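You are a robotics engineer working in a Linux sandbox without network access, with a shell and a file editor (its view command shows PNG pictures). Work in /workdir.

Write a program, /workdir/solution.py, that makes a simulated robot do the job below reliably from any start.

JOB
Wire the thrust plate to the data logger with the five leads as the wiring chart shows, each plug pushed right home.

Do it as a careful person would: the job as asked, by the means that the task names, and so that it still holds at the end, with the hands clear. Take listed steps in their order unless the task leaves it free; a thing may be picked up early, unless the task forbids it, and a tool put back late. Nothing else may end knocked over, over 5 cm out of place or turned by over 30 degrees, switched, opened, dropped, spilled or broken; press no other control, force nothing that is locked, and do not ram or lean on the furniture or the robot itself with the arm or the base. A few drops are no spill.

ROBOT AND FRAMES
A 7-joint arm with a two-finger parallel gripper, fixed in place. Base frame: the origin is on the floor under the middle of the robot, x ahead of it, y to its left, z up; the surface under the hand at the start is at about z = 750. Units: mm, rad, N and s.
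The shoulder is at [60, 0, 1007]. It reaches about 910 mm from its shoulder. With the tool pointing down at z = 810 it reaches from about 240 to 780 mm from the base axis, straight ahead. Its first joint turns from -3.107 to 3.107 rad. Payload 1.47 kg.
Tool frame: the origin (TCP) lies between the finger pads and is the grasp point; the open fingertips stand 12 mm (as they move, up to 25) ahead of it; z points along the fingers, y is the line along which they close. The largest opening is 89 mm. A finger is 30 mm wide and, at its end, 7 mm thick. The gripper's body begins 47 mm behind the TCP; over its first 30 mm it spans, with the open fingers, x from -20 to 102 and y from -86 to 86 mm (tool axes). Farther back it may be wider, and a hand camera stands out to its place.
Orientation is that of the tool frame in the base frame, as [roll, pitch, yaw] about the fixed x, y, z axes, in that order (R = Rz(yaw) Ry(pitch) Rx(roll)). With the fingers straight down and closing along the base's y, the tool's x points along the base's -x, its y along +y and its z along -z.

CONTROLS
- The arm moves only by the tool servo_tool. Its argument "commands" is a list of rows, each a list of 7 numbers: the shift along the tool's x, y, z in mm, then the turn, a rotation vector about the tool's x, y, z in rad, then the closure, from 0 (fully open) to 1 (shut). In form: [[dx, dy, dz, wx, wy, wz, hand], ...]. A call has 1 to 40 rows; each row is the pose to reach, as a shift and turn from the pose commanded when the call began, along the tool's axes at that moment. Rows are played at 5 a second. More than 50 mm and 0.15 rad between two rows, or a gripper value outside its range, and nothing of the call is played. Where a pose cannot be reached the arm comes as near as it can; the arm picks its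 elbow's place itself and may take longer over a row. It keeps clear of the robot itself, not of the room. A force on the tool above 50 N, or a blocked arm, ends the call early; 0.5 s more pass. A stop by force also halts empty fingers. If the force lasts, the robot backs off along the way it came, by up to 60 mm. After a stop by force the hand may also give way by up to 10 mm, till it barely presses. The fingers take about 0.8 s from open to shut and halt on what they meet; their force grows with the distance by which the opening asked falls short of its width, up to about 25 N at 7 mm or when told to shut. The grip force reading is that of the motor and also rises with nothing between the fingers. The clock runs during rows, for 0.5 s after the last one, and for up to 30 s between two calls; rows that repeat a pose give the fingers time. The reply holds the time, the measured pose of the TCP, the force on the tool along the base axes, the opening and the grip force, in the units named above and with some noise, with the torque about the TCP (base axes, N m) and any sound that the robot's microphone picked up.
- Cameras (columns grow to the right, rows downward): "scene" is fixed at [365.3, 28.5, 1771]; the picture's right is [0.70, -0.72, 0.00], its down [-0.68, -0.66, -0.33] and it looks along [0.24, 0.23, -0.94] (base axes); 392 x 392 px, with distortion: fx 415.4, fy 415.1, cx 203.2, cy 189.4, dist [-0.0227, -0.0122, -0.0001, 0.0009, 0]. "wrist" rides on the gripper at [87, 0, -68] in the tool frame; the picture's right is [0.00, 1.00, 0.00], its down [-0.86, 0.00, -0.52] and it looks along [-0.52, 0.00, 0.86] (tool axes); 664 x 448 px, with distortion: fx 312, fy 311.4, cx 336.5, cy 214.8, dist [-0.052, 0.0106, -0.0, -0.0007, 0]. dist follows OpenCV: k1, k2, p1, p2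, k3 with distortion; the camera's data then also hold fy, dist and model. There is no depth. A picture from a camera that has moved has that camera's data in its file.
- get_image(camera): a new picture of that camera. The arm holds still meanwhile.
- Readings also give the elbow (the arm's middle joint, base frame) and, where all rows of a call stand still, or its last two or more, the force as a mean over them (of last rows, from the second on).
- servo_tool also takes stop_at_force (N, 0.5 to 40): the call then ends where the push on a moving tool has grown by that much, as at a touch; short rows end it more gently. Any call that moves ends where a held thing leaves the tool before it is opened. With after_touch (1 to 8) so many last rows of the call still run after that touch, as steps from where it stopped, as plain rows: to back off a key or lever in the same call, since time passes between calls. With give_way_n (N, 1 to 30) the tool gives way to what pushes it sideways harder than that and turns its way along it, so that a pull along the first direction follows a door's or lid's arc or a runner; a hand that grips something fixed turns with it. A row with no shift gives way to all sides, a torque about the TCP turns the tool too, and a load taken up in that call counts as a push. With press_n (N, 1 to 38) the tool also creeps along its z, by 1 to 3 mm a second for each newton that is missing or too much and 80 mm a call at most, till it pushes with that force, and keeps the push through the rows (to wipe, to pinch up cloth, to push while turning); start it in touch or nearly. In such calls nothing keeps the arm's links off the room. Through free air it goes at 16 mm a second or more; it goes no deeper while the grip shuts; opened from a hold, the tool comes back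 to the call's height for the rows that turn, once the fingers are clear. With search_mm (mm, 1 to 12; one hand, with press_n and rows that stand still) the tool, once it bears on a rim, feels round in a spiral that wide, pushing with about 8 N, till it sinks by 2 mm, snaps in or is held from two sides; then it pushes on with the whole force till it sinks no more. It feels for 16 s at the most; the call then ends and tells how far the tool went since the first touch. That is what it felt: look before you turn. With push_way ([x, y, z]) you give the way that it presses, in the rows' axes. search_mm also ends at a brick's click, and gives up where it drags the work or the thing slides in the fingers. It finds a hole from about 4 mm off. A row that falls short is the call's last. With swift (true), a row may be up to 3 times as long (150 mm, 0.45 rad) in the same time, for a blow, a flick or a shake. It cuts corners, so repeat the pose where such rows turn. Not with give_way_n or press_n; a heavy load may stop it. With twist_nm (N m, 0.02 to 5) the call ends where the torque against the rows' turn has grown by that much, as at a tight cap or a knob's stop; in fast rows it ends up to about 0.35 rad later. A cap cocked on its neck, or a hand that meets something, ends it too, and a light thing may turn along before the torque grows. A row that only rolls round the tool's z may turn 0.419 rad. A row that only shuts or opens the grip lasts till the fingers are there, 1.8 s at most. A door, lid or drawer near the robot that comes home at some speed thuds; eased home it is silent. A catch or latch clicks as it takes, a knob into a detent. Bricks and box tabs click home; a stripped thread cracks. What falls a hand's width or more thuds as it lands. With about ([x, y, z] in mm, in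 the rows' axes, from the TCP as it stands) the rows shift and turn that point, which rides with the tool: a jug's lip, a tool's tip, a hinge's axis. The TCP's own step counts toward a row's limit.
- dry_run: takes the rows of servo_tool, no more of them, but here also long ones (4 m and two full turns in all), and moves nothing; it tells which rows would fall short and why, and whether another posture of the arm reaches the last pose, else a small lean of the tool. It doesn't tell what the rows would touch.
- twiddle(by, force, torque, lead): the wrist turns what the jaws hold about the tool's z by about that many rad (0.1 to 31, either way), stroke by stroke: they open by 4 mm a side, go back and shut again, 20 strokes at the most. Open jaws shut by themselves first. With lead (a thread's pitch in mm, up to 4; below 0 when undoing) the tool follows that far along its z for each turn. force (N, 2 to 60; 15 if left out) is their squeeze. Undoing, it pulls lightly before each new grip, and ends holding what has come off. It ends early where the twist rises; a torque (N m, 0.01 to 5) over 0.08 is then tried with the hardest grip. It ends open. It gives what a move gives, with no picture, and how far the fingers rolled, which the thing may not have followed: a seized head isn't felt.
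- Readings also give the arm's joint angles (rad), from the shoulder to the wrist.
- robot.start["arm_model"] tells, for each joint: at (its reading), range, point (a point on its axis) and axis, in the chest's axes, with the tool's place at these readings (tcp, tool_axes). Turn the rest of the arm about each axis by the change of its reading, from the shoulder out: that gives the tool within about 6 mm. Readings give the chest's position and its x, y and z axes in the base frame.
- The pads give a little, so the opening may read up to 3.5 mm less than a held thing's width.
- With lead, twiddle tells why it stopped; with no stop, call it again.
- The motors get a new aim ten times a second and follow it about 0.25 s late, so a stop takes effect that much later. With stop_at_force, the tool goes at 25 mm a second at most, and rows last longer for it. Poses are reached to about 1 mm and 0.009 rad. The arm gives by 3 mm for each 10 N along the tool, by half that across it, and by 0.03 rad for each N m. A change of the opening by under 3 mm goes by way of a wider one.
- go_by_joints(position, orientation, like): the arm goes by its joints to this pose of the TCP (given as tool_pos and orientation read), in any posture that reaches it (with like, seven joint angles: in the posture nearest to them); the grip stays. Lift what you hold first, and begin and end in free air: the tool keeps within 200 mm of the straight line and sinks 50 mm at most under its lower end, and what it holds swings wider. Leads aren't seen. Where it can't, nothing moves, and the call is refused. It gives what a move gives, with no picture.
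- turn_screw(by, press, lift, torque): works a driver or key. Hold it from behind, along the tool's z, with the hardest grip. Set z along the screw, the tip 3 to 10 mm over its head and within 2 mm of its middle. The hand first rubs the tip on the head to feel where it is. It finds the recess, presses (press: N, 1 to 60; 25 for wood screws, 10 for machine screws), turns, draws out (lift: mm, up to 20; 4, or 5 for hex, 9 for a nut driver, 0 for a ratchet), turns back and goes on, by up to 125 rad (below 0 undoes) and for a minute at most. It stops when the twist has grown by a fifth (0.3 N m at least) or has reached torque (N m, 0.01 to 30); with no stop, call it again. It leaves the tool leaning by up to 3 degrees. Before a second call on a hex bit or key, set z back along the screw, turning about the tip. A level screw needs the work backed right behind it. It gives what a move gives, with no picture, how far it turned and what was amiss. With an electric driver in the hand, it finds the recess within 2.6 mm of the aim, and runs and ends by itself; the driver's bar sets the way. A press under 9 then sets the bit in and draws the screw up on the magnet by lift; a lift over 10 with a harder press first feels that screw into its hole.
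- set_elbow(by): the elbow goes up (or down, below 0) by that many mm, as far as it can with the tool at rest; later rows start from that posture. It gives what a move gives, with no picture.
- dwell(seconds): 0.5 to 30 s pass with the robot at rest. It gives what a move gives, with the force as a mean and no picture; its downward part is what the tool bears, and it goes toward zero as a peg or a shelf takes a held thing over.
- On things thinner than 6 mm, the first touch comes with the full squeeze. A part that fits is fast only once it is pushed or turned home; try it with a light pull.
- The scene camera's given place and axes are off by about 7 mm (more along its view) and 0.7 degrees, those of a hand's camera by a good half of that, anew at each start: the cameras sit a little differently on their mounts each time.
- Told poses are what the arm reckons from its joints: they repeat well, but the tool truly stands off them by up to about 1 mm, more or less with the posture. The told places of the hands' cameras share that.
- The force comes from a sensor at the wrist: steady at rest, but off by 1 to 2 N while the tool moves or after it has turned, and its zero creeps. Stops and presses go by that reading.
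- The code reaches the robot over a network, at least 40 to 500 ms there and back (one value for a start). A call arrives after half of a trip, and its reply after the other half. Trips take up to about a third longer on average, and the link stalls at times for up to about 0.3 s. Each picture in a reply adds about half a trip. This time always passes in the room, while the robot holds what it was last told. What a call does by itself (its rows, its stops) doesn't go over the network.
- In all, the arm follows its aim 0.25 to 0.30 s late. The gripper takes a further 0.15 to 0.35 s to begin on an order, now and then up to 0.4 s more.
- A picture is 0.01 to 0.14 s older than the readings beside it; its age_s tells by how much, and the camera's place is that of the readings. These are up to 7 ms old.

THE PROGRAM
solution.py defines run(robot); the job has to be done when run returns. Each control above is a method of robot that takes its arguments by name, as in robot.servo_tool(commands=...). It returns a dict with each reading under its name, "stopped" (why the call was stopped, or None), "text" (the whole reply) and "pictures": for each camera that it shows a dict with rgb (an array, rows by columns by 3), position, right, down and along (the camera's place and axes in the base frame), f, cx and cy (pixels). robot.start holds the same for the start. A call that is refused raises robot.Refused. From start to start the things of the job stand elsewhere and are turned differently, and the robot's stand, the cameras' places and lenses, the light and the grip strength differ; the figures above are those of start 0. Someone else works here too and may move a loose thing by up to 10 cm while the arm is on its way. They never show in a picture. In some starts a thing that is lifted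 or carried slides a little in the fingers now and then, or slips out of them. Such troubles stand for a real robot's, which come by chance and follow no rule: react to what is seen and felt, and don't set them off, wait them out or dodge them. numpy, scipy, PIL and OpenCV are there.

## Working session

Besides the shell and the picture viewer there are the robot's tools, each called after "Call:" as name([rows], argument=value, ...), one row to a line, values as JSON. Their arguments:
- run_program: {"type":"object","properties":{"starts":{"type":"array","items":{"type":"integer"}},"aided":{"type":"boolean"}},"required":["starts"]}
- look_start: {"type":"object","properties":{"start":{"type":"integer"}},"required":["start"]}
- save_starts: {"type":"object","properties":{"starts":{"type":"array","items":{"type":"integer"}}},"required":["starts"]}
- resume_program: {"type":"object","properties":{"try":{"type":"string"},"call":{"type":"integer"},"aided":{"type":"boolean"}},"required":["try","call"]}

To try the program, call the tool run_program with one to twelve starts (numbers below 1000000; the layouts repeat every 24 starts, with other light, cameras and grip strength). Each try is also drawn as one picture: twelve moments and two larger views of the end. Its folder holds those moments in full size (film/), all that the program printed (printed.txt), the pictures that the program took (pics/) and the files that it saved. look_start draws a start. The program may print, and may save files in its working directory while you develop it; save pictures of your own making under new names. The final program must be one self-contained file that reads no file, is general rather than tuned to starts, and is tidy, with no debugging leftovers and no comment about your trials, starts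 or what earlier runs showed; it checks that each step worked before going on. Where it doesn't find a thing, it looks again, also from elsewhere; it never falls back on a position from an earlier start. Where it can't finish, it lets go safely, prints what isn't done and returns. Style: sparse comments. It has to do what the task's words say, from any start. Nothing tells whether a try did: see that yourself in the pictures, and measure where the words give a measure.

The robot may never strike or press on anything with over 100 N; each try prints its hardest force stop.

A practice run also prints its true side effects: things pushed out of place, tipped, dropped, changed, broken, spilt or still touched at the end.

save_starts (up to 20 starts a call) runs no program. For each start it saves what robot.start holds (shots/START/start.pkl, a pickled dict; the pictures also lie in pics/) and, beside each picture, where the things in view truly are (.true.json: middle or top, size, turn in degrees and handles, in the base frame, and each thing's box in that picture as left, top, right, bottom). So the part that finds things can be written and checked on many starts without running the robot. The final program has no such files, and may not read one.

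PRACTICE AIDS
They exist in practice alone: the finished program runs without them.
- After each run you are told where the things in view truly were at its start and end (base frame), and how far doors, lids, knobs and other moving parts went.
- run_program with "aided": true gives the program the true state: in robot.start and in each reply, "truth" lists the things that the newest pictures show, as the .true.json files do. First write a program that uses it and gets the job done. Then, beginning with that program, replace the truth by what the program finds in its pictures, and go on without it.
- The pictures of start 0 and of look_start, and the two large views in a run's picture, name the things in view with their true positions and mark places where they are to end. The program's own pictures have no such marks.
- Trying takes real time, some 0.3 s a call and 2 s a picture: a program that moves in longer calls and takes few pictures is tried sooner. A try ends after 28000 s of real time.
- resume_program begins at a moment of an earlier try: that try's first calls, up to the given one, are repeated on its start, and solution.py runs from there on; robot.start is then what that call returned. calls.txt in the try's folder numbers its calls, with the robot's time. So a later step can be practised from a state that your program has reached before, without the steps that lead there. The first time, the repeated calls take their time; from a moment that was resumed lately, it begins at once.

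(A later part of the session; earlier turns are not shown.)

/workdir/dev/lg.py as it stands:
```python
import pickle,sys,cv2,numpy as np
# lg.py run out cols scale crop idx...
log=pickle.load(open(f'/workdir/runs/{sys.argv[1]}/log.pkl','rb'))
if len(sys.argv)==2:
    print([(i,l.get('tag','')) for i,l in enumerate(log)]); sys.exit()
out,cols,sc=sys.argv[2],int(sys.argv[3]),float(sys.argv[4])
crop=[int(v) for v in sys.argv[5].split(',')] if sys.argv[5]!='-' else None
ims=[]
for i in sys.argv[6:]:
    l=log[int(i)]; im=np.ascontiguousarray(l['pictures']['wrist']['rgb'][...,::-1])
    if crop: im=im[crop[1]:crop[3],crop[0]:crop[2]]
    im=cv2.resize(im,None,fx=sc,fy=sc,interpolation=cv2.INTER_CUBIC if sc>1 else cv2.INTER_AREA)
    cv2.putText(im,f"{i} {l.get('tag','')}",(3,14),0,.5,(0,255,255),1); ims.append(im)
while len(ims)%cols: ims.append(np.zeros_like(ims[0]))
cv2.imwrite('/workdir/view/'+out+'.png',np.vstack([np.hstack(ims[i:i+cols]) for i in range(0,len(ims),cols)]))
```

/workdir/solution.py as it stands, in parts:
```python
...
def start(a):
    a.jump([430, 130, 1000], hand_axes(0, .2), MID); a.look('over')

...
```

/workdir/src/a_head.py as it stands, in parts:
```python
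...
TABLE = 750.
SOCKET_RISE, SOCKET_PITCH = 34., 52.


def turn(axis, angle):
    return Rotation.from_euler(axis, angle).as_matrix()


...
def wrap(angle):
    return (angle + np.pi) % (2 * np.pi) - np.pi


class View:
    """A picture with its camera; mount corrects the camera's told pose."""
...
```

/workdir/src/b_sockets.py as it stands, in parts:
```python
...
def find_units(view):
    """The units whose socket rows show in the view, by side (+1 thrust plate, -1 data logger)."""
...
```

View /workdir/view/cl.png

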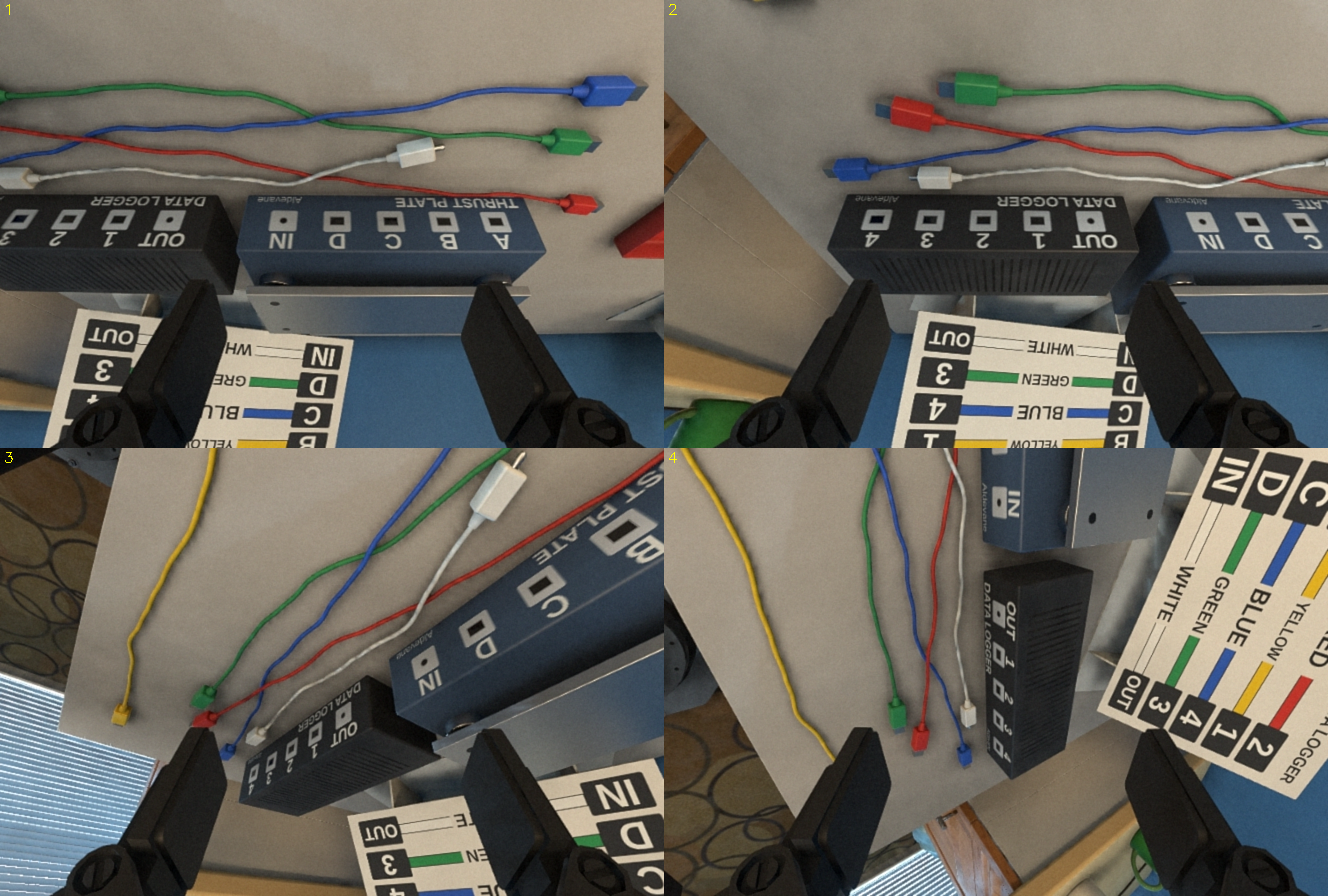

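View /workdir/view/sc.png

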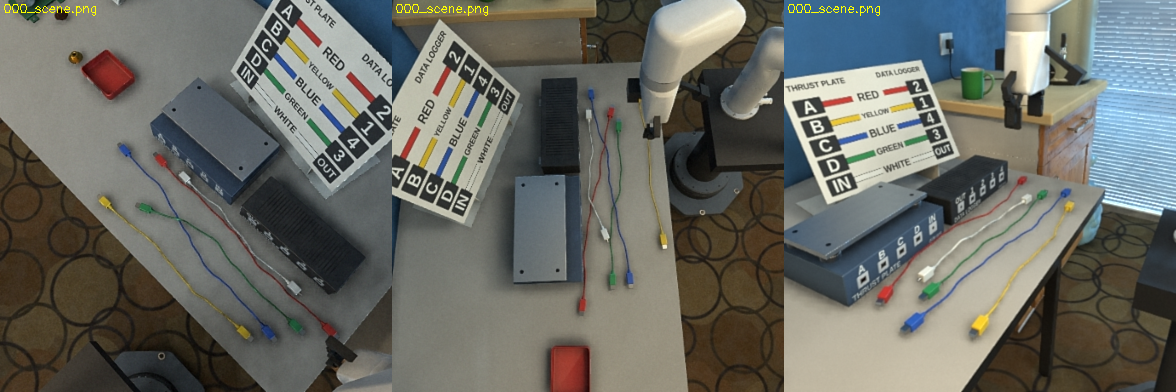

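```bash
cd /workdir && cat > src/e_arm.py <<'E'


# Arm

class Pose:
    """Where the hand is. At yaw 0 its camera is ahead; pitch swings the fingers ahead, roll to the left."""

    def __init__(self, at, yaw, pitch=0., roll=0.):
        self.at, self.angles = np.array(at, float), np.array([yaw, pitch, roll], float)
        self.axes = Rotation.from_euler('ZXY', [yaw, roll, -pitch]).as_matrix() @ FINGERS_DOWN

    def moved(self, shift):
        return Pose(self.at + shift, *self.angles)

    def at_level(self, z):
        return Pose([*self.at[:2], z], *self.angles)

    def carrying(self, offset, place):
        """The same orientation, with the tool's point offset at place."""
        return Pose(place - self.axes @ offset, *self.angles)


class Arm:
    def __init__(self, robot):
        self.robot, self.opening = robot, WIDEST
        joints = robot.start['joint angles']
        self.read(robot.start, joints[0] + joints[2] - joints[6])
        self.shoulder = (np.array(robot.start['chest position'], float)
                         + np.array(robot.start['arm_model']['point'][1]) @ np.array(robot.start['chest axes']))

    def read(self, reply, yaw_near):
        axes = Rotation.from_euler('xyz', reply['orientation']).as_matrix()
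        yaw, roll, pitch = Rotation.from_matrix(axes @ FINGERS_DOWN).as_euler('ZXY')
        self.pose = Pose(reply['tool_pos'], yaw_near + wrap(yaw - yaw_near), -pitch, roll)
        self.width = reply['gripper_width']
        self.reply = reply

    def row(self, pose):
        return [*((pose.at - self.pose.at) @ self.pose.axes),
                *Rotation.from_matrix(self.pose.axes.T @ pose.axes).as_rotvec(), 1 - self.opening / WIDEST]

    def path(self, poses, step):
        steps, last = [], self.pose
        for pose in poses:
            shift, swing = pose.at - last.at, pose.angles - last.angles
            count = int(max(np.linalg.norm(shift) / step, np.linalg.norm(swing) / .11)) + 1
            steps += [Pose(last.at + shift * k / count, *(last.angles + swing * k / count)) for k in range(1, count + 1)]
            last = pose
        return steps

    def play(self, steps, **options):
        rows = [[float(v) for v in self.row(pose)] for pose in steps]
        self.read(self.robot.servo_tool(commands=rows, **options), steps[len(steps) // 2].angles[0])
        return self.reply

    def move(self, *poses, step=40., opening=None, **options):
        """Go through the poses in straight lines; tells whether the last one was reached."""
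        self.opening = self.opening if opening is None else opening
        steps = self.path(poses, step)
        while steps:
            count = 1
            while count < min(len(steps), 38) and np.linalg.norm(steps[count].angles - self.pose.angles) < 2.4:
                count += 1
            part, steps = steps[:count], steps[count:]
            if self.play(part + part[-1:], **options)['stopped'] or not self.near(part[-1], 8., .08):
                return False
        return self.near(poses[-1], 3., .04)

    def near(self, pose, distance, angle):
        return (np.linalg.norm(pose.at - self.pose.at) < distance
                and np.linalg.norm(pose.angles - self.pose.angles) < angle)

    def jump(self, pose):
        """Reach a pose in free air in a posture that leaves the wrist room to turn."""
        bearing = np.arctan2(*(pose.at - self.shoulder)[1::-1])
        try:
            self.read(self.robot.go_by_joints(
                position=pose.at.tolist(), orientation=Rotation.from_matrix(pose.axes).as_euler('xyz').tolist(),
                like=[float(v) for v in (bearing, 0, 0, 1.6, 0, 1.5, bearing - pose.angles[0])]), pose.angles[0])
        except self.robot.Refused:
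            pass
        return self.near(pose, 3., .04) or self.move(pose)

    def grip(self, opening):
        self.opening = opening
        self.play([self.pose] * 3)

    def picture(self):
        return self.robot.get_image(camera='wrist')['pictures']['wrist']
E
python3 - <<'E'
s=open('/workdir/src/a_head.py').read()
s=s.replace("SOCKET_RISE, SOCKET_PITCH = 34., 52.\n","SOCKET_RISE, SOCKET_PITCH = 34., 52.\nFINGERS_DOWN = np.diag([1., -1., -1.])\nWIDEST = 88.9\nCAMERA = np.array([87., 0., -68.])\n")
open('/workdir/src/a_head.py','w').write(s)
E
cat > dev/wrap.py <<'E'


# ---- development wrapper
import pickle, time, traceback
np.set_printoptions(precision=1, suppress=True, linewidth=200)
LOG = open('log.txt', 'w')
def say(*a):
    print(*a, file=LOG, flush=True)
KNOWN = {'stopped', 'text', 'time', 'tool_pos', 'orientation', 'contact_force', 'torque', 'gripper_width', 'gripper_force', 'joint angles', 'elbow', "joints allow a turn about the tool's z of", 'chest position', 'chest axes', 'truth', 'pictures', 'mean force', 'taken'}
class Spy:
    def __init__(s, robot):
        s._r = robot; s.start = robot.start; s.Refused = robot.Refused; s.log = []; s.n = 0; s.last = robot.start; s.truth = robot.start.get('truth')
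    def __getattr__(s, name):
        f = getattr(s._r, name)
        def call(**kw):
            import sys
            who = '>'.join([fr.name for fr in traceback.extract_stack()[:-1] if fr.filename == traceback.extract_stack()[-1].filename and fr.name not in ('play', 'call', 'run', '_run', '<listcomp>')][-3:])
            s.n += 1
            try:
                r = f(**kw)
            except s.Refused as e:
                say(s.n, who, name, 'REFUSED', e); raise
            if name == 'get_image':
                r['pose'] = {k: v for k, v in s.last.items() if k != 'pictures'}; r['tag'] = '%d %s' % (s.n, who.replace('>picture', '').split('>')[-1]); s.log.append(r); s.truth = r.get('truth')
                say(s.n, who, 'PIC', len(s.log) - 1)
            elif name == 'dry_run':
                say(s.n, who, 'DRY', {k: v for k, v in r.items() if k != 'pictures'})
            else:
                s.last = r
                y, ro, p = Rotation.from_matrix(Rotation.from_euler('xyz', r['orientation']).as_matrix() @ FINGERS_DOWN).as_euler('ZXY', degrees=True)
                say(s.n, who, 't', r['time'], np.array(r['tool_pos']), np.array([y, -p, ro]), 'F', np.array(r['contact_force']), 'w', r['gripper_width'], 'q', np.round(r['joint angles'], 1), r['stopped'] or '', {k: v for k, v in r.items() if k not in KNOWN} or '')
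            return r
        return call
_run = run
def run(robot):
    spy = Spy(robot)
    try:
        _run(spy)
    except Exception:
        say(traceback.format_exc()); print(traceback.format_exc()[-600:])
    finally:
        say('CPU', time.process_time())
        pickle.dump(spy.log, open('log.pkl', 'wb'))
E
cat > dev/e4.py <<'E'

def run(robot):
    a = Arm(robot)
    a.jump(Pose([420, 230, 1120], np.pi))
    pics = [a.picture()]
    U = find_units(View(pics[0]))
    c = (U[1].origin + U[-1].origin) / 2
    a.move(Pose(c + [-40, 0, 330], np.pi, -.65)); a.picture()
    truth = {}
    def note():
        for t in robot.truth:
            if t['name'].endswith('plug'): truth[t['name'], t['centre'][1] > c[1]] = t
    for pose in (Pose(c + [-100, 130, 130], np.pi, -.3), Pose(c + [-100, -130, 130], np.pi, -.3), Pose(c + [-130, -40, 140], np.pi / 2, .3, -.4), Pose(c + [-190, 60, 120], 0, .9), Pose(c + [-130, 40, 140], -np.pi / 2, .3, .4)):
        say('ok', a.move(pose)); pics.append(a.picture()); note()
    over = Pose([0, 0, 0], 0, .45).carrying(CAMERA, c + [-120, 0, 400])
    say('ok', a.move(over)); a.picture(); note()
    for side in (0, 1):
        for col in ('white', 'red', 'green', 'blue', 'yellow'):
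            t = truth.get((col + ' plug', side))
            if t is None or (col != 'white' and (len(col) + side + int(c[0] + c[1]) // 50) % 2): continue
            yaw = wrap(np.radians(t['yaw']) - np.pi / 2)
            if abs(wrap(yaw - (2 * side - 1) * np.pi / 2)) > 1: yaw = (2 * side - 1) * np.pi / 2
            p = Pose([0, 0, 0], yaw, .2).carrying(CAMERA, np.array(t['centre']) + [0, 0, 200])
            if col == 'white':
                robot.dry_run(commands=[[float(v) for v in a.row(p)], [float(v) for v in a.row(p.moved([0, 0, -80]))], [float(v) for v in a.row(p.moved([300, 0, -80]))]])
            say('ok', a.move(p, opening=26)); a.picture()
E
cat src/a_head.py src/b_sockets.py src/e_arm.py dev/e4.py dev/wrap.py > solution.py && python3 -c "import solution" && rm -f log.txt
```

```text
(no output)
```

Call:
run_program(starts=[12,13,14,15,16,17,18,19,20,21,22,23], aided=true)

```text
start 12: the program ran to its end; ended at 56 s after 31 calls; force stops 0; side effects: none; picture: runs/010_start12/film.png
truly, at the start (base frame, mm): white lead middle [530.0, 271.0, 754.0]; white plug middle [515.0, 464.0, 757.0], turned -180.0 degrees; white plug middle [540.0, 78.0, 757.0], turned -1.0 degrees; red lead middle [523.0, 264.0, 753.0]; red plug middle [549.0, 557.0, 757.0], turned 175.0 degrees; red plug middle [496.0, -30.0, 757.0], turned -5.0 degrees; green lead middle [472.0, 293.0, 753.0]; green plug middle [471.0, 528.0, 757.0], turned 179.0 degrees; green plug middle [474.0, 59.0, 757.0], turned 0.0 degrees; blue lead middle [443.0, 322.0, 753.0]; blue plug middle [448.0, 617.0, 757.0], turned 179.0 degrees; blue plug middle [439.0, 28.0, 757.0], turned -1.0 degrees; yellow lead middle [372.0, 279.0, 753.0]; yellow plug middle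 [394.0, 512.0, 757.0], turned 175.0 degrees; yellow plug middle [350.0, 45.0, 757.0], turned -5.0 degrees
truly, at the end (base frame, mm): white lead middle [530.0, 271.0, 754.0]; white plug middle [515.0, 464.0, 757.0], turned -180.0 degrees; white plug middle [540.0, 78.0, 757.0], turned -1.0 degrees; red lead middle [523.0, 264.0, 753.0]; red plug middle [549.0, 557.0, 757.0], turned 175.0 degrees; red plug middle [496.0, -30.0, 757.0], turned -5.0 degrees; green lead middle [472.0, 293.0, 753.0]; green plug middle [471.0, 528.0, 757.0], turned 179.0 degrees; green plug middle [474.0, 59.0, 757.0], turned 0.0 degrees; blue lead middle [443.0, 322.0, 753.0]; blue plug middle [448.0, 617.0, 757.0], turned 179.0 degrees; blue plug middle [439.0, 28.0, 757.0], turned -1.0 degrees; yellow lead middle [372.0, 279.0, 753.0]; yellow plug middle [394.0, 512.0, 757.0], turned 175.0 degrees; yellow plug middle [350.0, 45.0, 757.0], turned -5.0 degrees

start 13: the program ran to its end; ended at 49 s after 31 calls; force stops 0; side effects: none; picture: runs/010_start13/film.png
truly, at the start (base frame, mm): white lead middle [540.0, 303.0, 753.0]; white plug middle [545.0, 496.0, 757.0], turned 178.0 degrees; white plug middle [534.0, 111.0, 757.0], turned -2.0 degrees; red lead middle [511.0, 322.0, 753.0]; red plug middle [518.0, 616.0, 757.0], turned 178.0 degrees; red plug middle [519.0, 28.0, 760.0], turned 3.0 degrees; green lead middle [465.0, 200.0, 754.0]; green plug middle [477.0, 433.0, 757.0], turned 177.0 degrees; green plug middle [456.0, -33.0, 757.0], turned -3.0 degrees; blue lead middle [465.0, 220.0, 753.0]; blue plug middle [435.0, 507.0, 757.0], turned 168.0 degrees; blue plug middle [516.0, -68.0, 757.0], turned 0.0 degrees; yellow lead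 middle [381.0, 313.0, 753.0]; yellow plug middle [377.0, 547.0, 757.0], turned -179.0 degrees; yellow plug middle [386.0, 78.0, 757.0], turned 1.0 degrees
truly, at the end (base frame, mm): white lead middle [540.0, 303.0, 753.0]; white plug middle [545.0, 496.0, 757.0], turned 178.0 degrees; red lead middle [511.0, 322.0, 753.0]; red plug middle [518.0, 616.0, 757.0], turned 178.0 degrees; red plug middle [519.0, 28.0, 760.0], turned 3.0 degrees; green lead middle [465.0, 200.0, 754.0]; green plug middle [477.0, 433.0, 757.0], turned 177.0 degrees; blue lead middle [465.0, 220.0, 753.0]; blue plug middle [435.0, 507.0, 757.0], turned 168.0 degrees; yellow lead middle [381.0, 313.0, 753.0]; yellow plug middle [377.0, 547.0, 757.0], turned -179.0 degrees; yellow plug middle [386.0, 78.0, 757.0], turned 1.0 degrees

start 14: the program ran to its end; ended at 58 s after 31 calls; force stops 0; side effects: none; picture: runs/010_start14/film.png
truly, at the start (base frame, mm): white lead middle [508.0, 216.0, 758.0]; white plug middle [517.0, 409.0, 758.0], turned 105.0 degrees; white plug middle [482.0, 25.0, 758.0], turned -109.0 degrees; red lead middle [558.0, 206.0, 753.0]; red plug middle [544.0, 494.0, 757.0], turned -164.0 degrees; red plug middle [545.0, -84.0, 757.0], turned 2.0 degrees; green lead middle [469.0, 211.0, 753.0]; green plug middle [480.0, 445.0, 757.0], turned 177.0 degrees; green plug middle [458.0, -23.0, 757.0], turned -3.0 degrees; blue lead middle [431.0, 229.0, 753.0]; blue plug middle [456.0, 522.0, 757.0], turned 175.0 degrees; blue plug middle [406.0, -64.0, 757.0], turned -5.0 degrees; yellow lead middle [365.0, 241.0, 753.0]; yellow plug middle [359.0, 476.0, 757.0], turned -178.0 degrees; yellow plug middle [371.0, 7.0, 757.0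], turned 2.0 degrees
truly, at the end (base frame, mm): white lead middle [508.0, 216.0, 758.0]; white plug middle [517.0, 409.0, 758.0], turned 105.0 degrees; white plug middle [482.0, 25.0, 758.0], turned -109.0 degrees; red lead middle [558.0, 206.0, 753.0]; red plug middle [544.0, 494.0, 757.0], turned -164.0 degrees; red plug middle [545.0, -84.0, 757.0], turned 2.0 degrees; green lead middle [469.0, 211.0, 753.0]; green plug middle [480.0, 445.0, 757.0], turned 177.0 degrees; green plug middle [458.0, -23.0, 757.0], turned -3.0 degrees; blue lead middle [431.0, 229.0, 753.0]; blue plug middle [456.0, 522.0, 757.0], turned 175.0 degrees; blue plug middle [406.0, -64.0, 757.0], turned -5.0 degrees; yellow lead middle [365.0, 241.0, 753.0]; yellow plug middle [359.0, 476.0, 757.0], turned -178.0 degrees; yellow plug middle [371.0, 7.0, 757.0], turned 2.0 degrees; wiring chart middle [869.0, 145.0, 913.0], turned -103.0 degrees

start 15: the program ran to its end; ended at 50 s after 31 calls; force stops 0; side effects: none; picture: runs/010_start15/film.png
truly, at the start (base frame, mm): white lead middle [497.0, 190.0, 753.0]; white plug middle [503.0, 382.0, 759.0], turned 177.0 degrees; white plug middle [504.0, -3.0, 757.0], turned 3.0 degrees; red lead middle [471.0, 209.0, 753.0]; red plug middle [446.0, 502.0, 757.0], turned -177.0 degrees; red plug middle [497.0, -85.0, 757.0], turned 5.0 degrees; green lead middle [368.0, 77.0, 753.0]; green plug middle [417.0, 307.0, 757.0], turned 168.0 degrees; green plug middle [316.0, -152.0, 757.0], turned -14.0 degrees; blue lead middle [439.0, 254.0, 753.0]; blue plug middle [510.0, 537.0, 757.0], turned 174.0 degrees; blue plug middle [375.0, -31.0, 757.0], turned -14.0 degrees; yellow lead middle [319.0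, 197.0, 753.0]; yellow plug middle [314.0, 431.0, 757.0], turned -179.0 degrees; yellow plug middle [323.0, -37.0, 757.0], turned 1.0 degrees
truly, at the end (base frame, mm): white lead middle [497.0, 190.0, 753.0]; white plug middle [503.0, 382.0, 759.0], turned 177.0 degrees; white plug middle [504.0, -3.0, 757.0], turned 3.0 degrees; red lead middle [471.0, 209.0, 753.0]; red plug middle [446.0, 502.0, 757.0], turned -177.0 degrees; red plug middle [497.0, -85.0, 757.0], turned 5.0 degrees; green lead middle [368.0, 77.0, 753.0]; green plug middle [417.0, 307.0, 757.0], turned 168.0 degrees; green plug middle [316.0, -152.0, 757.0], turned -14.0 degrees; blue lead middle [439.0, 254.0, 753.0]; blue plug middle [510.0, 537.0, 757.0], turned 174.0 degrees; blue plug middle [375.0, -31.0, 757.0], turned -14.0 degrees; yellow lead middle [319.0, 197.0, 753.0]; yellow plug middle [314.0, 431.0, 757.0], turned -179.0 degrees; yellow plug middle [323.0, -37.0, 757.0], turned 1.0 degrees

start 16: the program ran to its end; ended at 52 s after 31 calls; force stops 0; side effects: none; picture: runs/010_start16/film.png
truly, at the start (base frame, mm): white lead middle [559.0, 242.0, 753.0]; white plug middle [573.0, 433.0, 757.0], turned 178.0 degrees; white plug middle [547.0, 50.0, 757.0], turned -1.0 degrees; red lead middle [536.0, 364.0, 753.0]; red plug middle [569.0, 657.0, 757.0], turned 174.0 degrees; red plug middle [504.0, 71.0, 757.0], turned -6.0 degrees; green lead middle [457.0, 357.0, 753.0]; green plug middle [471.0, 591.0, 757.0], turned 177.0 degrees; green plug middle [443.0, 123.0, 757.0], turned -3.0 degrees; blue lead middle [487.0, 307.0, 753.0]; blue plug middle [525.0, 599.0, 757.0], turned 173.0 degrees; blue plug middle [449.0, 15.0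, 757.0], turned -7.0 degrees; yellow lead middle [368.0, 248.0, 753.0]; yellow plug middle [357.0, 482.0, 757.0], turned -177.0 degrees; yellow plug middle [379.0, 14.0, 757.0], turned 3.0 degrees; mug middle [640.0, -270.0, 972.0], turned -120.0 degrees
truly, at the end (base frame, mm): white lead middle [559.0, 242.0, 753.0]; white plug middle [573.0, 433.0, 757.0], turned 178.0 degrees; white plug middle [547.0, 50.0, 757.0], turned -1.0 degrees; red lead middle [536.0, 364.0, 753.0]; red plug middle [569.0, 657.0, 757.0], turned 174.0 degrees; red plug middle [504.0, 71.0, 757.0], turned -6.0 degrees; green lead middle [457.0, 357.0, 753.0]; green plug middle [471.0, 591.0, 757.0], turned 177.0 degrees; green plug middle [443.0, 123.0, 757.0], turned -3.0 degrees; blue lead middle [487.0, 307.0, 753.0]; blue plug middle [525.0, 599.0, 757.0], turned 173.0 degrees; blue plug middle [449.0, 15.0, 757.0], turned -7.0 degrees; yellow lead middle [368.0, 248.0, 753.0]; yellow plug middle [357.0, 482.0, 757.0], turned -177.0 degrees; yellow plug middle [379.0, 14.0, 757.0], turned 3.0 degrees

start 17: the program ran to its end; ended at 51 s after 31 calls; force stops 0; side effects: none; picture: runs/010_start17/film.png
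truly, at the start (base frame, mm): white lead middle [540.0, 318.0, 753.0]; white plug middle [542.0, 511.0, 757.0], turned 179.0 degrees; white plug middle [538.0, 126.0, 757.0], turned -1.0 degrees; red lead middle [507.0, 310.0, 753.0]; red plug middle [499.0, 604.0, 757.0], turned -178.0 degrees; red plug middle [516.0, 16.0, 757.0], turned 2.0 degrees; green lead middle [477.0, 284.0, 753.0]; green plug middle [478.0, 519.0, 757.0], turned 180.0 degrees; green plug middle [475.0, 50.0, 757.0], turned 0.0 degrees; blue lead middle [454.0, 250.0, 753.0]; blue plug middle [438.0, 544.0, 757.0], turned -177.0 degrees; blue plug middle [469.0, -44.0, 757.0], turned 3.0 degrees; yellow lead middle [392.0, 292.0, 753.0]; yellow plug middle [388.0, 527.0, 757.0], turned -179.0 degrees; yellow plug middle [396.0, 58.0, 757.0], turned 1.0 degrees
truly, at the end (base frame, mm): white lead middle [540.0, 318.0, 753.0]; white plug middle [542.0, 511.0, 757.0], turned 179.0 degrees; white plug middle [538.0, 126.0, 757.0], turned -1.0 degrees; red lead middle [507.0, 310.0, 753.0]; red plug middle [499.0, 604.0, 757.0], turned -178.0 degrees; red plug middle [516.0, 16.0, 757.0], turned 2.0 degrees; green lead middle [477.0, 284.0, 753.0]; green plug middle [478.0, 519.0, 757.0], turned 180.0 degrees; green plug middle [475.0, 50.0, 757.0], turned 0.0 degrees; blue lead middle [454.0, 250.0, 753.0]; blue plug middle [438.0, 544.0, 757.0], turned -177.0 degrees; blue plug middle [469.0, -44.0, 757.0], turned 3.0 degrees; yellow lead middle [392.0, 292.0, 753.0]; yellow plug middle [388.0, 527.0, 757.0], turned -179.0 degrees; yellow plug middle [396.0, 58.0, 757.0], turned 1.0 degrees; scrap tray middle [622.0, 820.0, 764.0], turned -92.0 degrees

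start 18: the program ran to its end; ended at 45 s after 31 calls; force stops 0; side effects: none; picture: runs/010_start18/film.png
truly, at the start (base frame, mm): white lead middle [537.0, 319.0, 753.0]; white plug middle [529.0, 511.0, 757.0], turned -178.0 degrees; white plug middle [545.0, 126.0, 757.0], turned 2.0 degrees; red lead middle [502.0, 307.0, 753.0]; red plug middle [498.0, 602.0, 757.0], turned -179.0 degrees; red plug middle [506.0, 13.0, 757.0], turned 1.0 degrees; green lead middle [469.0, 291.0, 753.0]; green plug middle [473.0, 526.0, 757.0], turned 179.0 degrees; green plug middle [464.0, 57.0, 757.0], turned -1.0 degrees; blue lead middle [415.0, 306.0, 753.0]; blue plug middle [421.0, 600.0, 757.0], turned 179.0 degrees; blue plug middle [410.0, 12.0, 757.0], turned -1.0 degrees; yellow lead middle [377.0, 291.0, 753.0]; yellow plug middle [377.0, 525.0, 757.0], turned 180.0 degrees; yellow plug middle [376.0, 56.0, 757.0], turned 0.0 degrees
truly, at the end (base frame, mm): white lead middle [537.0, 319.0, 753.0]; white plug middle [529.0, 511.0, 757.0], turned -178.0 degrees; white plug middle [545.0, 126.0, 757.0], turned 2.0 degrees; red lead middle [502.0, 307.0, 753.0]; red plug middle [498.0, 602.0, 757.0], turned -179.0 degrees; red plug middle [506.0, 13.0, 757.0], turned 1.0 degrees; green lead middle [469.0, 291.0, 753.0]; green plug middle [473.0, 526.0, 757.0], turned 179.0 degrees; green plug middle [464.0, 57.0, 757.0], turned -1.0 degrees; blue lead middle [415.0, 306.0, 753.0]; blue plug middle [421.0, 600.0, 757.0], turned 179.0 degrees; blue plug middle [410.0, 12.0, 757.0], turned -1.0 degrees; yellow lead middle [377.0, 291.0, 753.0]; yellow plug middle [377.0, 525.0, 757.0], turned 180.0 degrees; yellow plug middle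 [376.0, 56.0, 757.0], turned 0.0 degrees

start 19: the program ran to its end; ended at 61 s after 31 calls; force stops 0; side effects: none; picture: runs/010_start19/film.png
truly, at the start (base frame, mm): white lead middle [546.0, 221.0, 754.0]; white plug middle [544.0, 401.0, 760.0], turned -157.0 degrees; white plug middle [534.0, 38.0, 757.0], turned 11.0 degrees; red lead middle [541.0, 228.0, 753.0]; red plug middle [516.0, 521.0, 757.0], turned -176.0 degrees; red plug middle [561.0, -66.0, 757.0], turned 4.0 degrees; green lead middle [412.0, 203.0, 754.0]; green plug middle [455.0, 433.0, 757.0], turned 169.0 degrees; green plug middle [369.0, -28.0, 757.0], turned -9.0 degrees; blue lead middle [470.0, 351.0, 753.0]; blue plug middle [505.0, 644.0, 757.0], turned 173.0 degrees; blue plug middle [435.0, 59.0, 757.0], turned -7.0 degrees; yellow lead middle [384.0, 191.0, 753.0]; yellow plug middle [362.0, 424.0, 757.0], turned -174.0 degrees; yellow plug middle [409.0, -41.0, 757.0], turned 4.0 degrees
truly, at the end (base frame, mm): white lead middle [546.0, 221.0, 754.0]; white plug middle [544.0, 401.0, 760.0], turned -157.0 degrees; white plug middle [534.0, 38.0, 757.0], turned 11.0 degrees; red lead middle [541.0, 228.0, 753.0]; red plug middle [516.0, 521.0, 757.0], turned -176.0 degrees; red plug middle [561.0, -66.0, 757.0], turned 4.0 degrees; green lead middle [412.0, 203.0, 754.0]; green plug middle [455.0, 433.0, 757.0], turned 169.0 degrees; green plug middle [369.0, -28.0, 757.0], turned -9.0 degrees; blue lead middle [470.0, 351.0, 753.0]; blue plug middle [505.0, 644.0, 757.0], turned 173.0 degrees; blue plug middle [435.0, 59.0, 757.0], turned -7.0 degrees; yellow lead middle [384.0, 191.0, 753.0]; yellow plug middle [362.0, 424.0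, 757.0], turned -174.0 degrees; yellow plug middle [409.0, -41.0, 757.0], turned 4.0 degrees

start 20: the program ran to its end; ended at 53 s after 31 calls; force stops 0; side effects: none; picture: runs/010_start20/film.png
truly, at the start (base frame, mm): white lead middle [593.0, 246.0, 753.0]; white plug middle [600.0, 438.0, 757.0], turned -180.0 degrees; white plug middle [571.0, 54.0, 759.0], turned -10.0 degrees; red lead middle [567.0, 284.0, 753.0]; red plug middle [568.0, 577.0, 757.0], turned -179.0 degrees; red plug middle [577.0, -7.0, 757.0], turned -8.0 degrees; green lead middle [514.0, 270.0, 753.0]; green plug middle [519.0, 504.0, 757.0], turned 179.0 degrees; green plug middle [508.0, 36.0, 757.0], turned -1.0 degrees; blue lead middle [481.0, 236.0, 753.0]; blue plug middle [467.0, 531.0, 757.0], turned -177.0 degrees; blue plug middle [495.0, -58.0, 757.0], turned 3.0 degrees; yellow lead middle [407.0, 281.0, 753.0]; yellow plug middle [411.0, 515.0, 757.0], turned 179.0 degrees; yellow plug middle [404.0, 46.0, 757.0], turned -1.0 degrees; mug middle [690.0, -320.0, 972.0], turned -120.0 degrees
truly, at the end (base frame, mm): white lead middle [593.0, 246.0, 753.0]; white plug middle [600.0, 438.0, 757.0], turned -180.0 degrees; white plug middle [571.0, 54.0, 759.0], turned -10.0 degrees; red lead middle [567.0, 284.0, 753.0]; red plug middle [568.0, 577.0, 757.0], turned -179.0 degrees; red plug middle [577.0, -7.0, 757.0], turned -8.0 degrees; green lead middle [514.0, 270.0, 753.0]; green plug middle [519.0, 504.0, 757.0], turned 179.0 degrees; green plug middle [508.0, 36.0, 757.0], turned -1.0 degrees; blue lead middle [481.0, 236.0, 753.0]; blue plug middle [467.0, 531.0, 757.0], turned -177.0 degrees; blue plug middle [495.0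, -58.0, 757.0], turned 3.0 degrees; yellow lead middle [407.0, 281.0, 753.0]; yellow plug middle [411.0, 515.0, 757.0], turned 179.0 degrees; yellow plug middle [404.0, 46.0, 757.0], turned -1.0 degrees; scrap tray middle [672.0, 770.0, 764.0], turned -92.0 degrees

start 21: the program ran to its end; ended at 57 s after 31 calls; force stops 0; side effects: none; picture: runs/010_start21/film.png
truly, at the start (base frame, mm): white lead middle [515.0, 238.0, 753.0]; white plug middle [529.0, 430.0, 757.0], turned 175.0 degrees; white plug middle [486.0, 47.0, 757.0], turned -15.0 degrees; red lead middle [533.0, 254.0, 753.0]; red plug middle [540.0, 548.0, 757.0], turned 179.0 degrees; red plug middle [525.0, -40.0, 757.0], turned -4.0 degrees; green lead middle [462.0, 270.0, 754.0]; green plug middle [474.0, 504.0, 757.0], turned 177.0 degrees; green plug middle [426.0, 38.0, 758.0], turned -16.0 degrees; blue lead middle [447.0, 204.0, 753.0]; blue plug middle [423.0, 497.0, 757.0], turned -175.0 degrees; blue plug middle [474.0, -89.0, 757.0], turned 5.0 degrees; yellow lead middle [391.0, 169.0, 753.0]; yellow plug middle [375.0, 403.0, 757.0], turned -176.0 degrees; yellow plug middle [406.0, -65.0, 757.0], turned 4.0 degrees
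truly, at the end (base frame, mm): white lead middle [515.0, 238.0, 753.0]; white plug middle [529.0, 430.0, 757.0], turned 175.0 degrees; white plug middle [486.0, 47.0, 757.0], turned -15.0 degrees; red lead middle [533.0, 254.0, 753.0]; red plug middle [540.0, 548.0, 757.0], turned 179.0 degrees; red plug middle [525.0, -40.0, 757.0], turned -4.0 degrees; green lead middle [462.0, 270.0, 754.0]; green plug middle [474.0, 504.0, 757.0], turned 177.0 degrees; green plug middle [426.0, 38.0, 758.0], turned -16.0 degrees; blue lead middle [447.0, 204.0, 753.0]; blue plug middle [423.0, 497.0, 757.0], turned -175.0 degrees; blue plug middle [474.0, -89.0, 757.0], turned 5.0 degrees; yellow lead middle [391.0, 169.0, 753.0]; yellow plug middle [375.0, 403.0, 757.0], turned -176.0 degrees; yellow plug middle [406.0, -65.0, 757.0], turned 4.0 degrees; scrap tray middle [622.0, 770.0, 764.0], turned -92.0 degrees

start 22: the program ran to its end; ended at 47 s after 31 calls; force stops 0; side effects: none; picture: runs/010_start22/film.png
truly, at the start (base frame, mm): white lead middle [594.0, 261.0, 753.0]; white plug middle [605.0, 453.0, 757.0], turned 177.0 degrees; white plug middle [584.0, 68.0, 757.0], turned -3.0 degrees; red lead middle [568.0, 289.0, 753.0]; red plug middle [575.0, 583.0, 757.0], turned 179.0 degrees; red plug middle [562.0, -6.0, 757.0], turned -1.0 degrees; green lead middle [512.0, 225.0, 753.0]; green plug middle [520.0, 459.0, 757.0], turned 178.0 degrees; green plug middle [504.0, -9.0, 757.0], turned -2.0 degrees; blue lead middle [474.0, 269.0, 753.0]; blue plug middle [482.0, 563.0, 757.0], turned 179.0 degrees; blue plug middle [467.0, -26.0, 757.0], turned -1.0 degrees; yellow lead middle [437.0, 268.0, 753.0]; yellow plug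 middle [439.0, 502.0, 757.0], turned 179.0 degrees; yellow plug middle [434.0, 33.0, 757.0], turned -1.0 degrees
truly, at the end (base frame, mm): white lead middle [594.0, 261.0, 753.0]; white plug middle [605.0, 453.0, 757.0], turned 177.0 degrees; white plug middle [584.0, 68.0, 757.0], turned -3.0 degrees; red lead middle [568.0, 289.0, 753.0]; red plug middle [575.0, 583.0, 757.0], turned 179.0 degrees; red plug middle [562.0, -6.0, 757.0], turned -1.0 degrees; green lead middle [512.0, 225.0, 753.0]; green plug middle [520.0, 459.0, 757.0], turned 178.0 degrees; green plug middle [504.0, -9.0, 757.0], turned -2.0 degrees; blue lead middle [474.0, 269.0, 753.0]; blue plug middle [482.0, 563.0, 757.0], turned 179.0 degrees; blue plug middle [467.0, -26.0, 757.0], turned -1.0 degrees; yellow lead middle [437.0, 268.0, 753.0]; yellow plug middle [439.0, 502.0, 757.0], turned 179.0 degrees; yellow plug middle [434.0, 33.0, 757.0], turned -1.0 degrees

start 23: the program ran to its end; ended at 49 s after 31 calls; force stops 0; side effects: none; picture: runs/010_start23/film.png
truly, at the start (base frame, mm): white lead middle [521.0, 181.0, 755.0]; white plug middle [528.0, 372.0, 757.0], turned 176.0 degrees; white plug middle [564.0, 3.0, 758.0], turned 34.0 degrees; red lead middle [533.0, 208.0, 753.0]; red plug middle [553.0, 499.0, 757.0], turned 177.0 degrees; red plug middle [528.0, -83.0, 757.0], turned 1.0 degrees; green lead middle [455.0, 290.0, 753.0]; green plug middle [456.0, 524.0, 757.0], turned 180.0 degrees; green plug middle [455.0, 55.0, 757.0], turned 0.0 degrees; blue lead middle [431.0, 259.0, 753.0]; blue plug middle [421.0, 553.0, 757.0], turned -178.0 degrees; blue plug middle [441.0, -35.0, 757.0], turned 2.0 degrees; yellow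 lead middle [383.0, 229.0, 753.0]; yellow plug middle [369.0, 463.0, 757.0], turned -177.0 degrees; yellow plug middle [396.0, -5.0, 757.0], turned 3.0 degrees
truly, at the end (base frame, mm): white lead middle [521.0, 181.0, 755.0]; white plug middle [528.0, 372.0, 757.0], turned 176.0 degrees; white plug middle [564.0, 3.0, 758.0], turned 34.0 degrees; red lead middle [533.0, 208.0, 753.0]; red plug middle [553.0, 499.0, 757.0], turned 177.0 degrees; red plug middle [528.0, -83.0, 757.0], turned 1.0 degrees; green lead middle [455.0, 290.0, 753.0]; green plug middle [456.0, 524.0, 757.0], turned 180.0 degrees; green plug middle [455.0, 55.0, 757.0], turned 0.0 degrees; blue lead middle [431.0, 259.0, 753.0]; blue plug middle [421.0, 553.0, 757.0], turned -178.0 degrees; blue plug middle [441.0, -35.0, 757.0], turned 2.0 degrees; yellow lead middle [383.0, 229.0, 753.0]; yellow plug middle [369.0, 463.0, 757.0], turned -177.0 degrees; yellow plug middle [396.0, -5.0, 757.0], turned 3.0 degrees; scrap tray middle [622.0, 770.0, 764.0], turned -92.0 degrees
```

```bash
cd /workdir && cut -c1-420 runs/010_start16/log.txt | grep -v PIC | grep -v "^ok True" | head -24; grep -c "ok False" runs/010_start*/log.txt | tr '\n' ' '; python3 dev/lg.py 010_start16 cl 3 .75 - 1 2 3 4 5 6 7 8 9
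```

```text
1 jump t 6.9 [ 419.9  229.9 1120.1] [-179.9    0.1   -0.2] F [ 0.2  0.1 -0.1] w 88.8 q [ 0.7 -0.2 -0.1  1.8 -0.   1.5 -2.6]  
3 move t 11.3 [ 535.9  288.1 1114. ] [179.9 -37.4   0.2] F [ 0.1  0.1 -0.2] w 88.8 q [ 0.7 -0.1 -0.   2.  -0.5  0.8 -2.2]  
5 move t 13.7 [475.4 419.1 913.6] [179.9 -17.3   0.3] F [ 0.2  0.  -0.1] w 88.8 q [ 0.8  0.3  0.1  1.8 -0.4  0.8 -2. ]  
7 move t 16.1 [477.  157.6 912.9] [-179.9  -17.1   -0.3] F [ 0.1  0.1 -0.2] w 88.8 q [ 0.5 -0.2 -0.1  2.5 -0.2  0.6 -2.6]  
9 move t 20.3 [446.2 248.4 923.9] [ 90.   17.1 -22.9] F [ 0.4  0.5 -0.1] w 88.8 q [ 0.5 -0.2  0.1  2.6  0.2  0.3 -1.2]  
11 move t 24.8 [385.3 347.9 904.4] [ 0.4 51.4  0.2] F [0.4 0.2 0.2] w 88.8 q [-0.5 -0.8  1.5  2.6 -0.   0.2  1.3]  
13 move t 29.0 [446.3 327.9 924.3] [-90.1  17.2  23.1] F [0.5 0.5 0. ] w 88.8 q [-1.  -0.9  1.6  2.   0.5  1.   2.1]  
15 move t 33.0 [ 406.5  288.5 1085.5] [-0.1 25.8 -0.2] F [0.2 0.4 0. ] w 88.8 q [-0.2 -0.5  0.8  2.2  0.1  1.   0.6]  
17  DRY {'stopped': None, 'text': 'would fall short: row 3 (row 3: the arm is stretched; short by 87.0 mm and 0.0 rad; no clear posture reaches the last pose from here)', 'would fall short': 'row 3 (row 3: the arm is stretched; short by 87.0 mm and 0.0 rad; no clear posture reaches the last pose from here)', 'truth': [{'name': 'white lead', 'centre': [559.0, 242.0, 753.0], 'corners': [[547.0, 73.0, 757.0], [573.0, 41
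18 move t 37.1 [548.  122.2 871.3] [-91.   11.3  -0.3] F [0.3 0.1 0.2] w 26.0 q [-1.8 -0.6  2.   2.   0.4  1.   1.6]  
20 move t 38.5 [511.8 142.6 873.6] [-95.8  11.3   0.1] F [0.2 0.4 0.2] w 26.0 q [-1.6 -0.5  1.9  2.1  0.3  1.   1.8]  
22 move t 40.1 [446.7 195.2 872.8] [-93.4  11.7  -0. ] F [ 0.8  0.1 -0.3] w 26.0 q [-1.3 -0.4  1.8  2.2  0.3  1.   1.9]  
24  DRY {'stopped': None, 'text': 'would fall short: row 1, 2, 3 (row 1: joint 7 at its end (1 is at the shoulder); short by 98.0 mm and 1.484 rad; no clear posture reaches the last pose from here)', 'would fall short': 'row 1, 2, 3 (row 1: joint 7 at its end (1 is at the shoulder); short by 98.0 mm and 1.484 rad; no clear posture reaches the last pose from here)', 'truth': [{'name': 'white lead', 'centre': [559.0, 2
25 move t 45.4 [535.9 315.7 873.1] [38.1 11.5  0. ] F [0.4 0.5 0.2] w 26.0 q [-2.  -0.4  2.5  2.   0.4  0.7 -0.3]  
26 move t 47.8 [570.  361.5 873.3] [88.2 11.3 -0.2] F [ 0.2  0.1 -0.2] w 26.0 q [-2.2 -0.6  2.7  1.6  0.5  1.  -1.3]  
28 move t 50.0 [516.5 527.3 873.7] [83.  11.5 -0. ] F [0.4 0.3 0.4] w 26.0 q [-2.  -0.8  2.6  1.2  0.6  1.  -0.9]  
30 move t 52.0 [360.5 410.8 872.4] [92.7 11.7  0.1] F [0.3 0.2 0.5] w 26.0 q [-1.6 -0.2  2.5  2.2  0.4  0.7 -1. ]  
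CPU 4.712760404
runs/010_start12/log.txt:0 runs/010_start13/log.txt:0 runs/010_start14/log.txt:0 runs/010_start15/log.txt:0 runs/010_start16/log.txt:0 runs/010_start17/log.txt:0 runs/010_start18/log.txt:0 runs/010_start19/log.txt:0 runs/010_start20/log.txt:0 runs/010_start21/log.txt:0 runs/010_start22/log.txt:0 runs/010_start23/log.txt:0 
```

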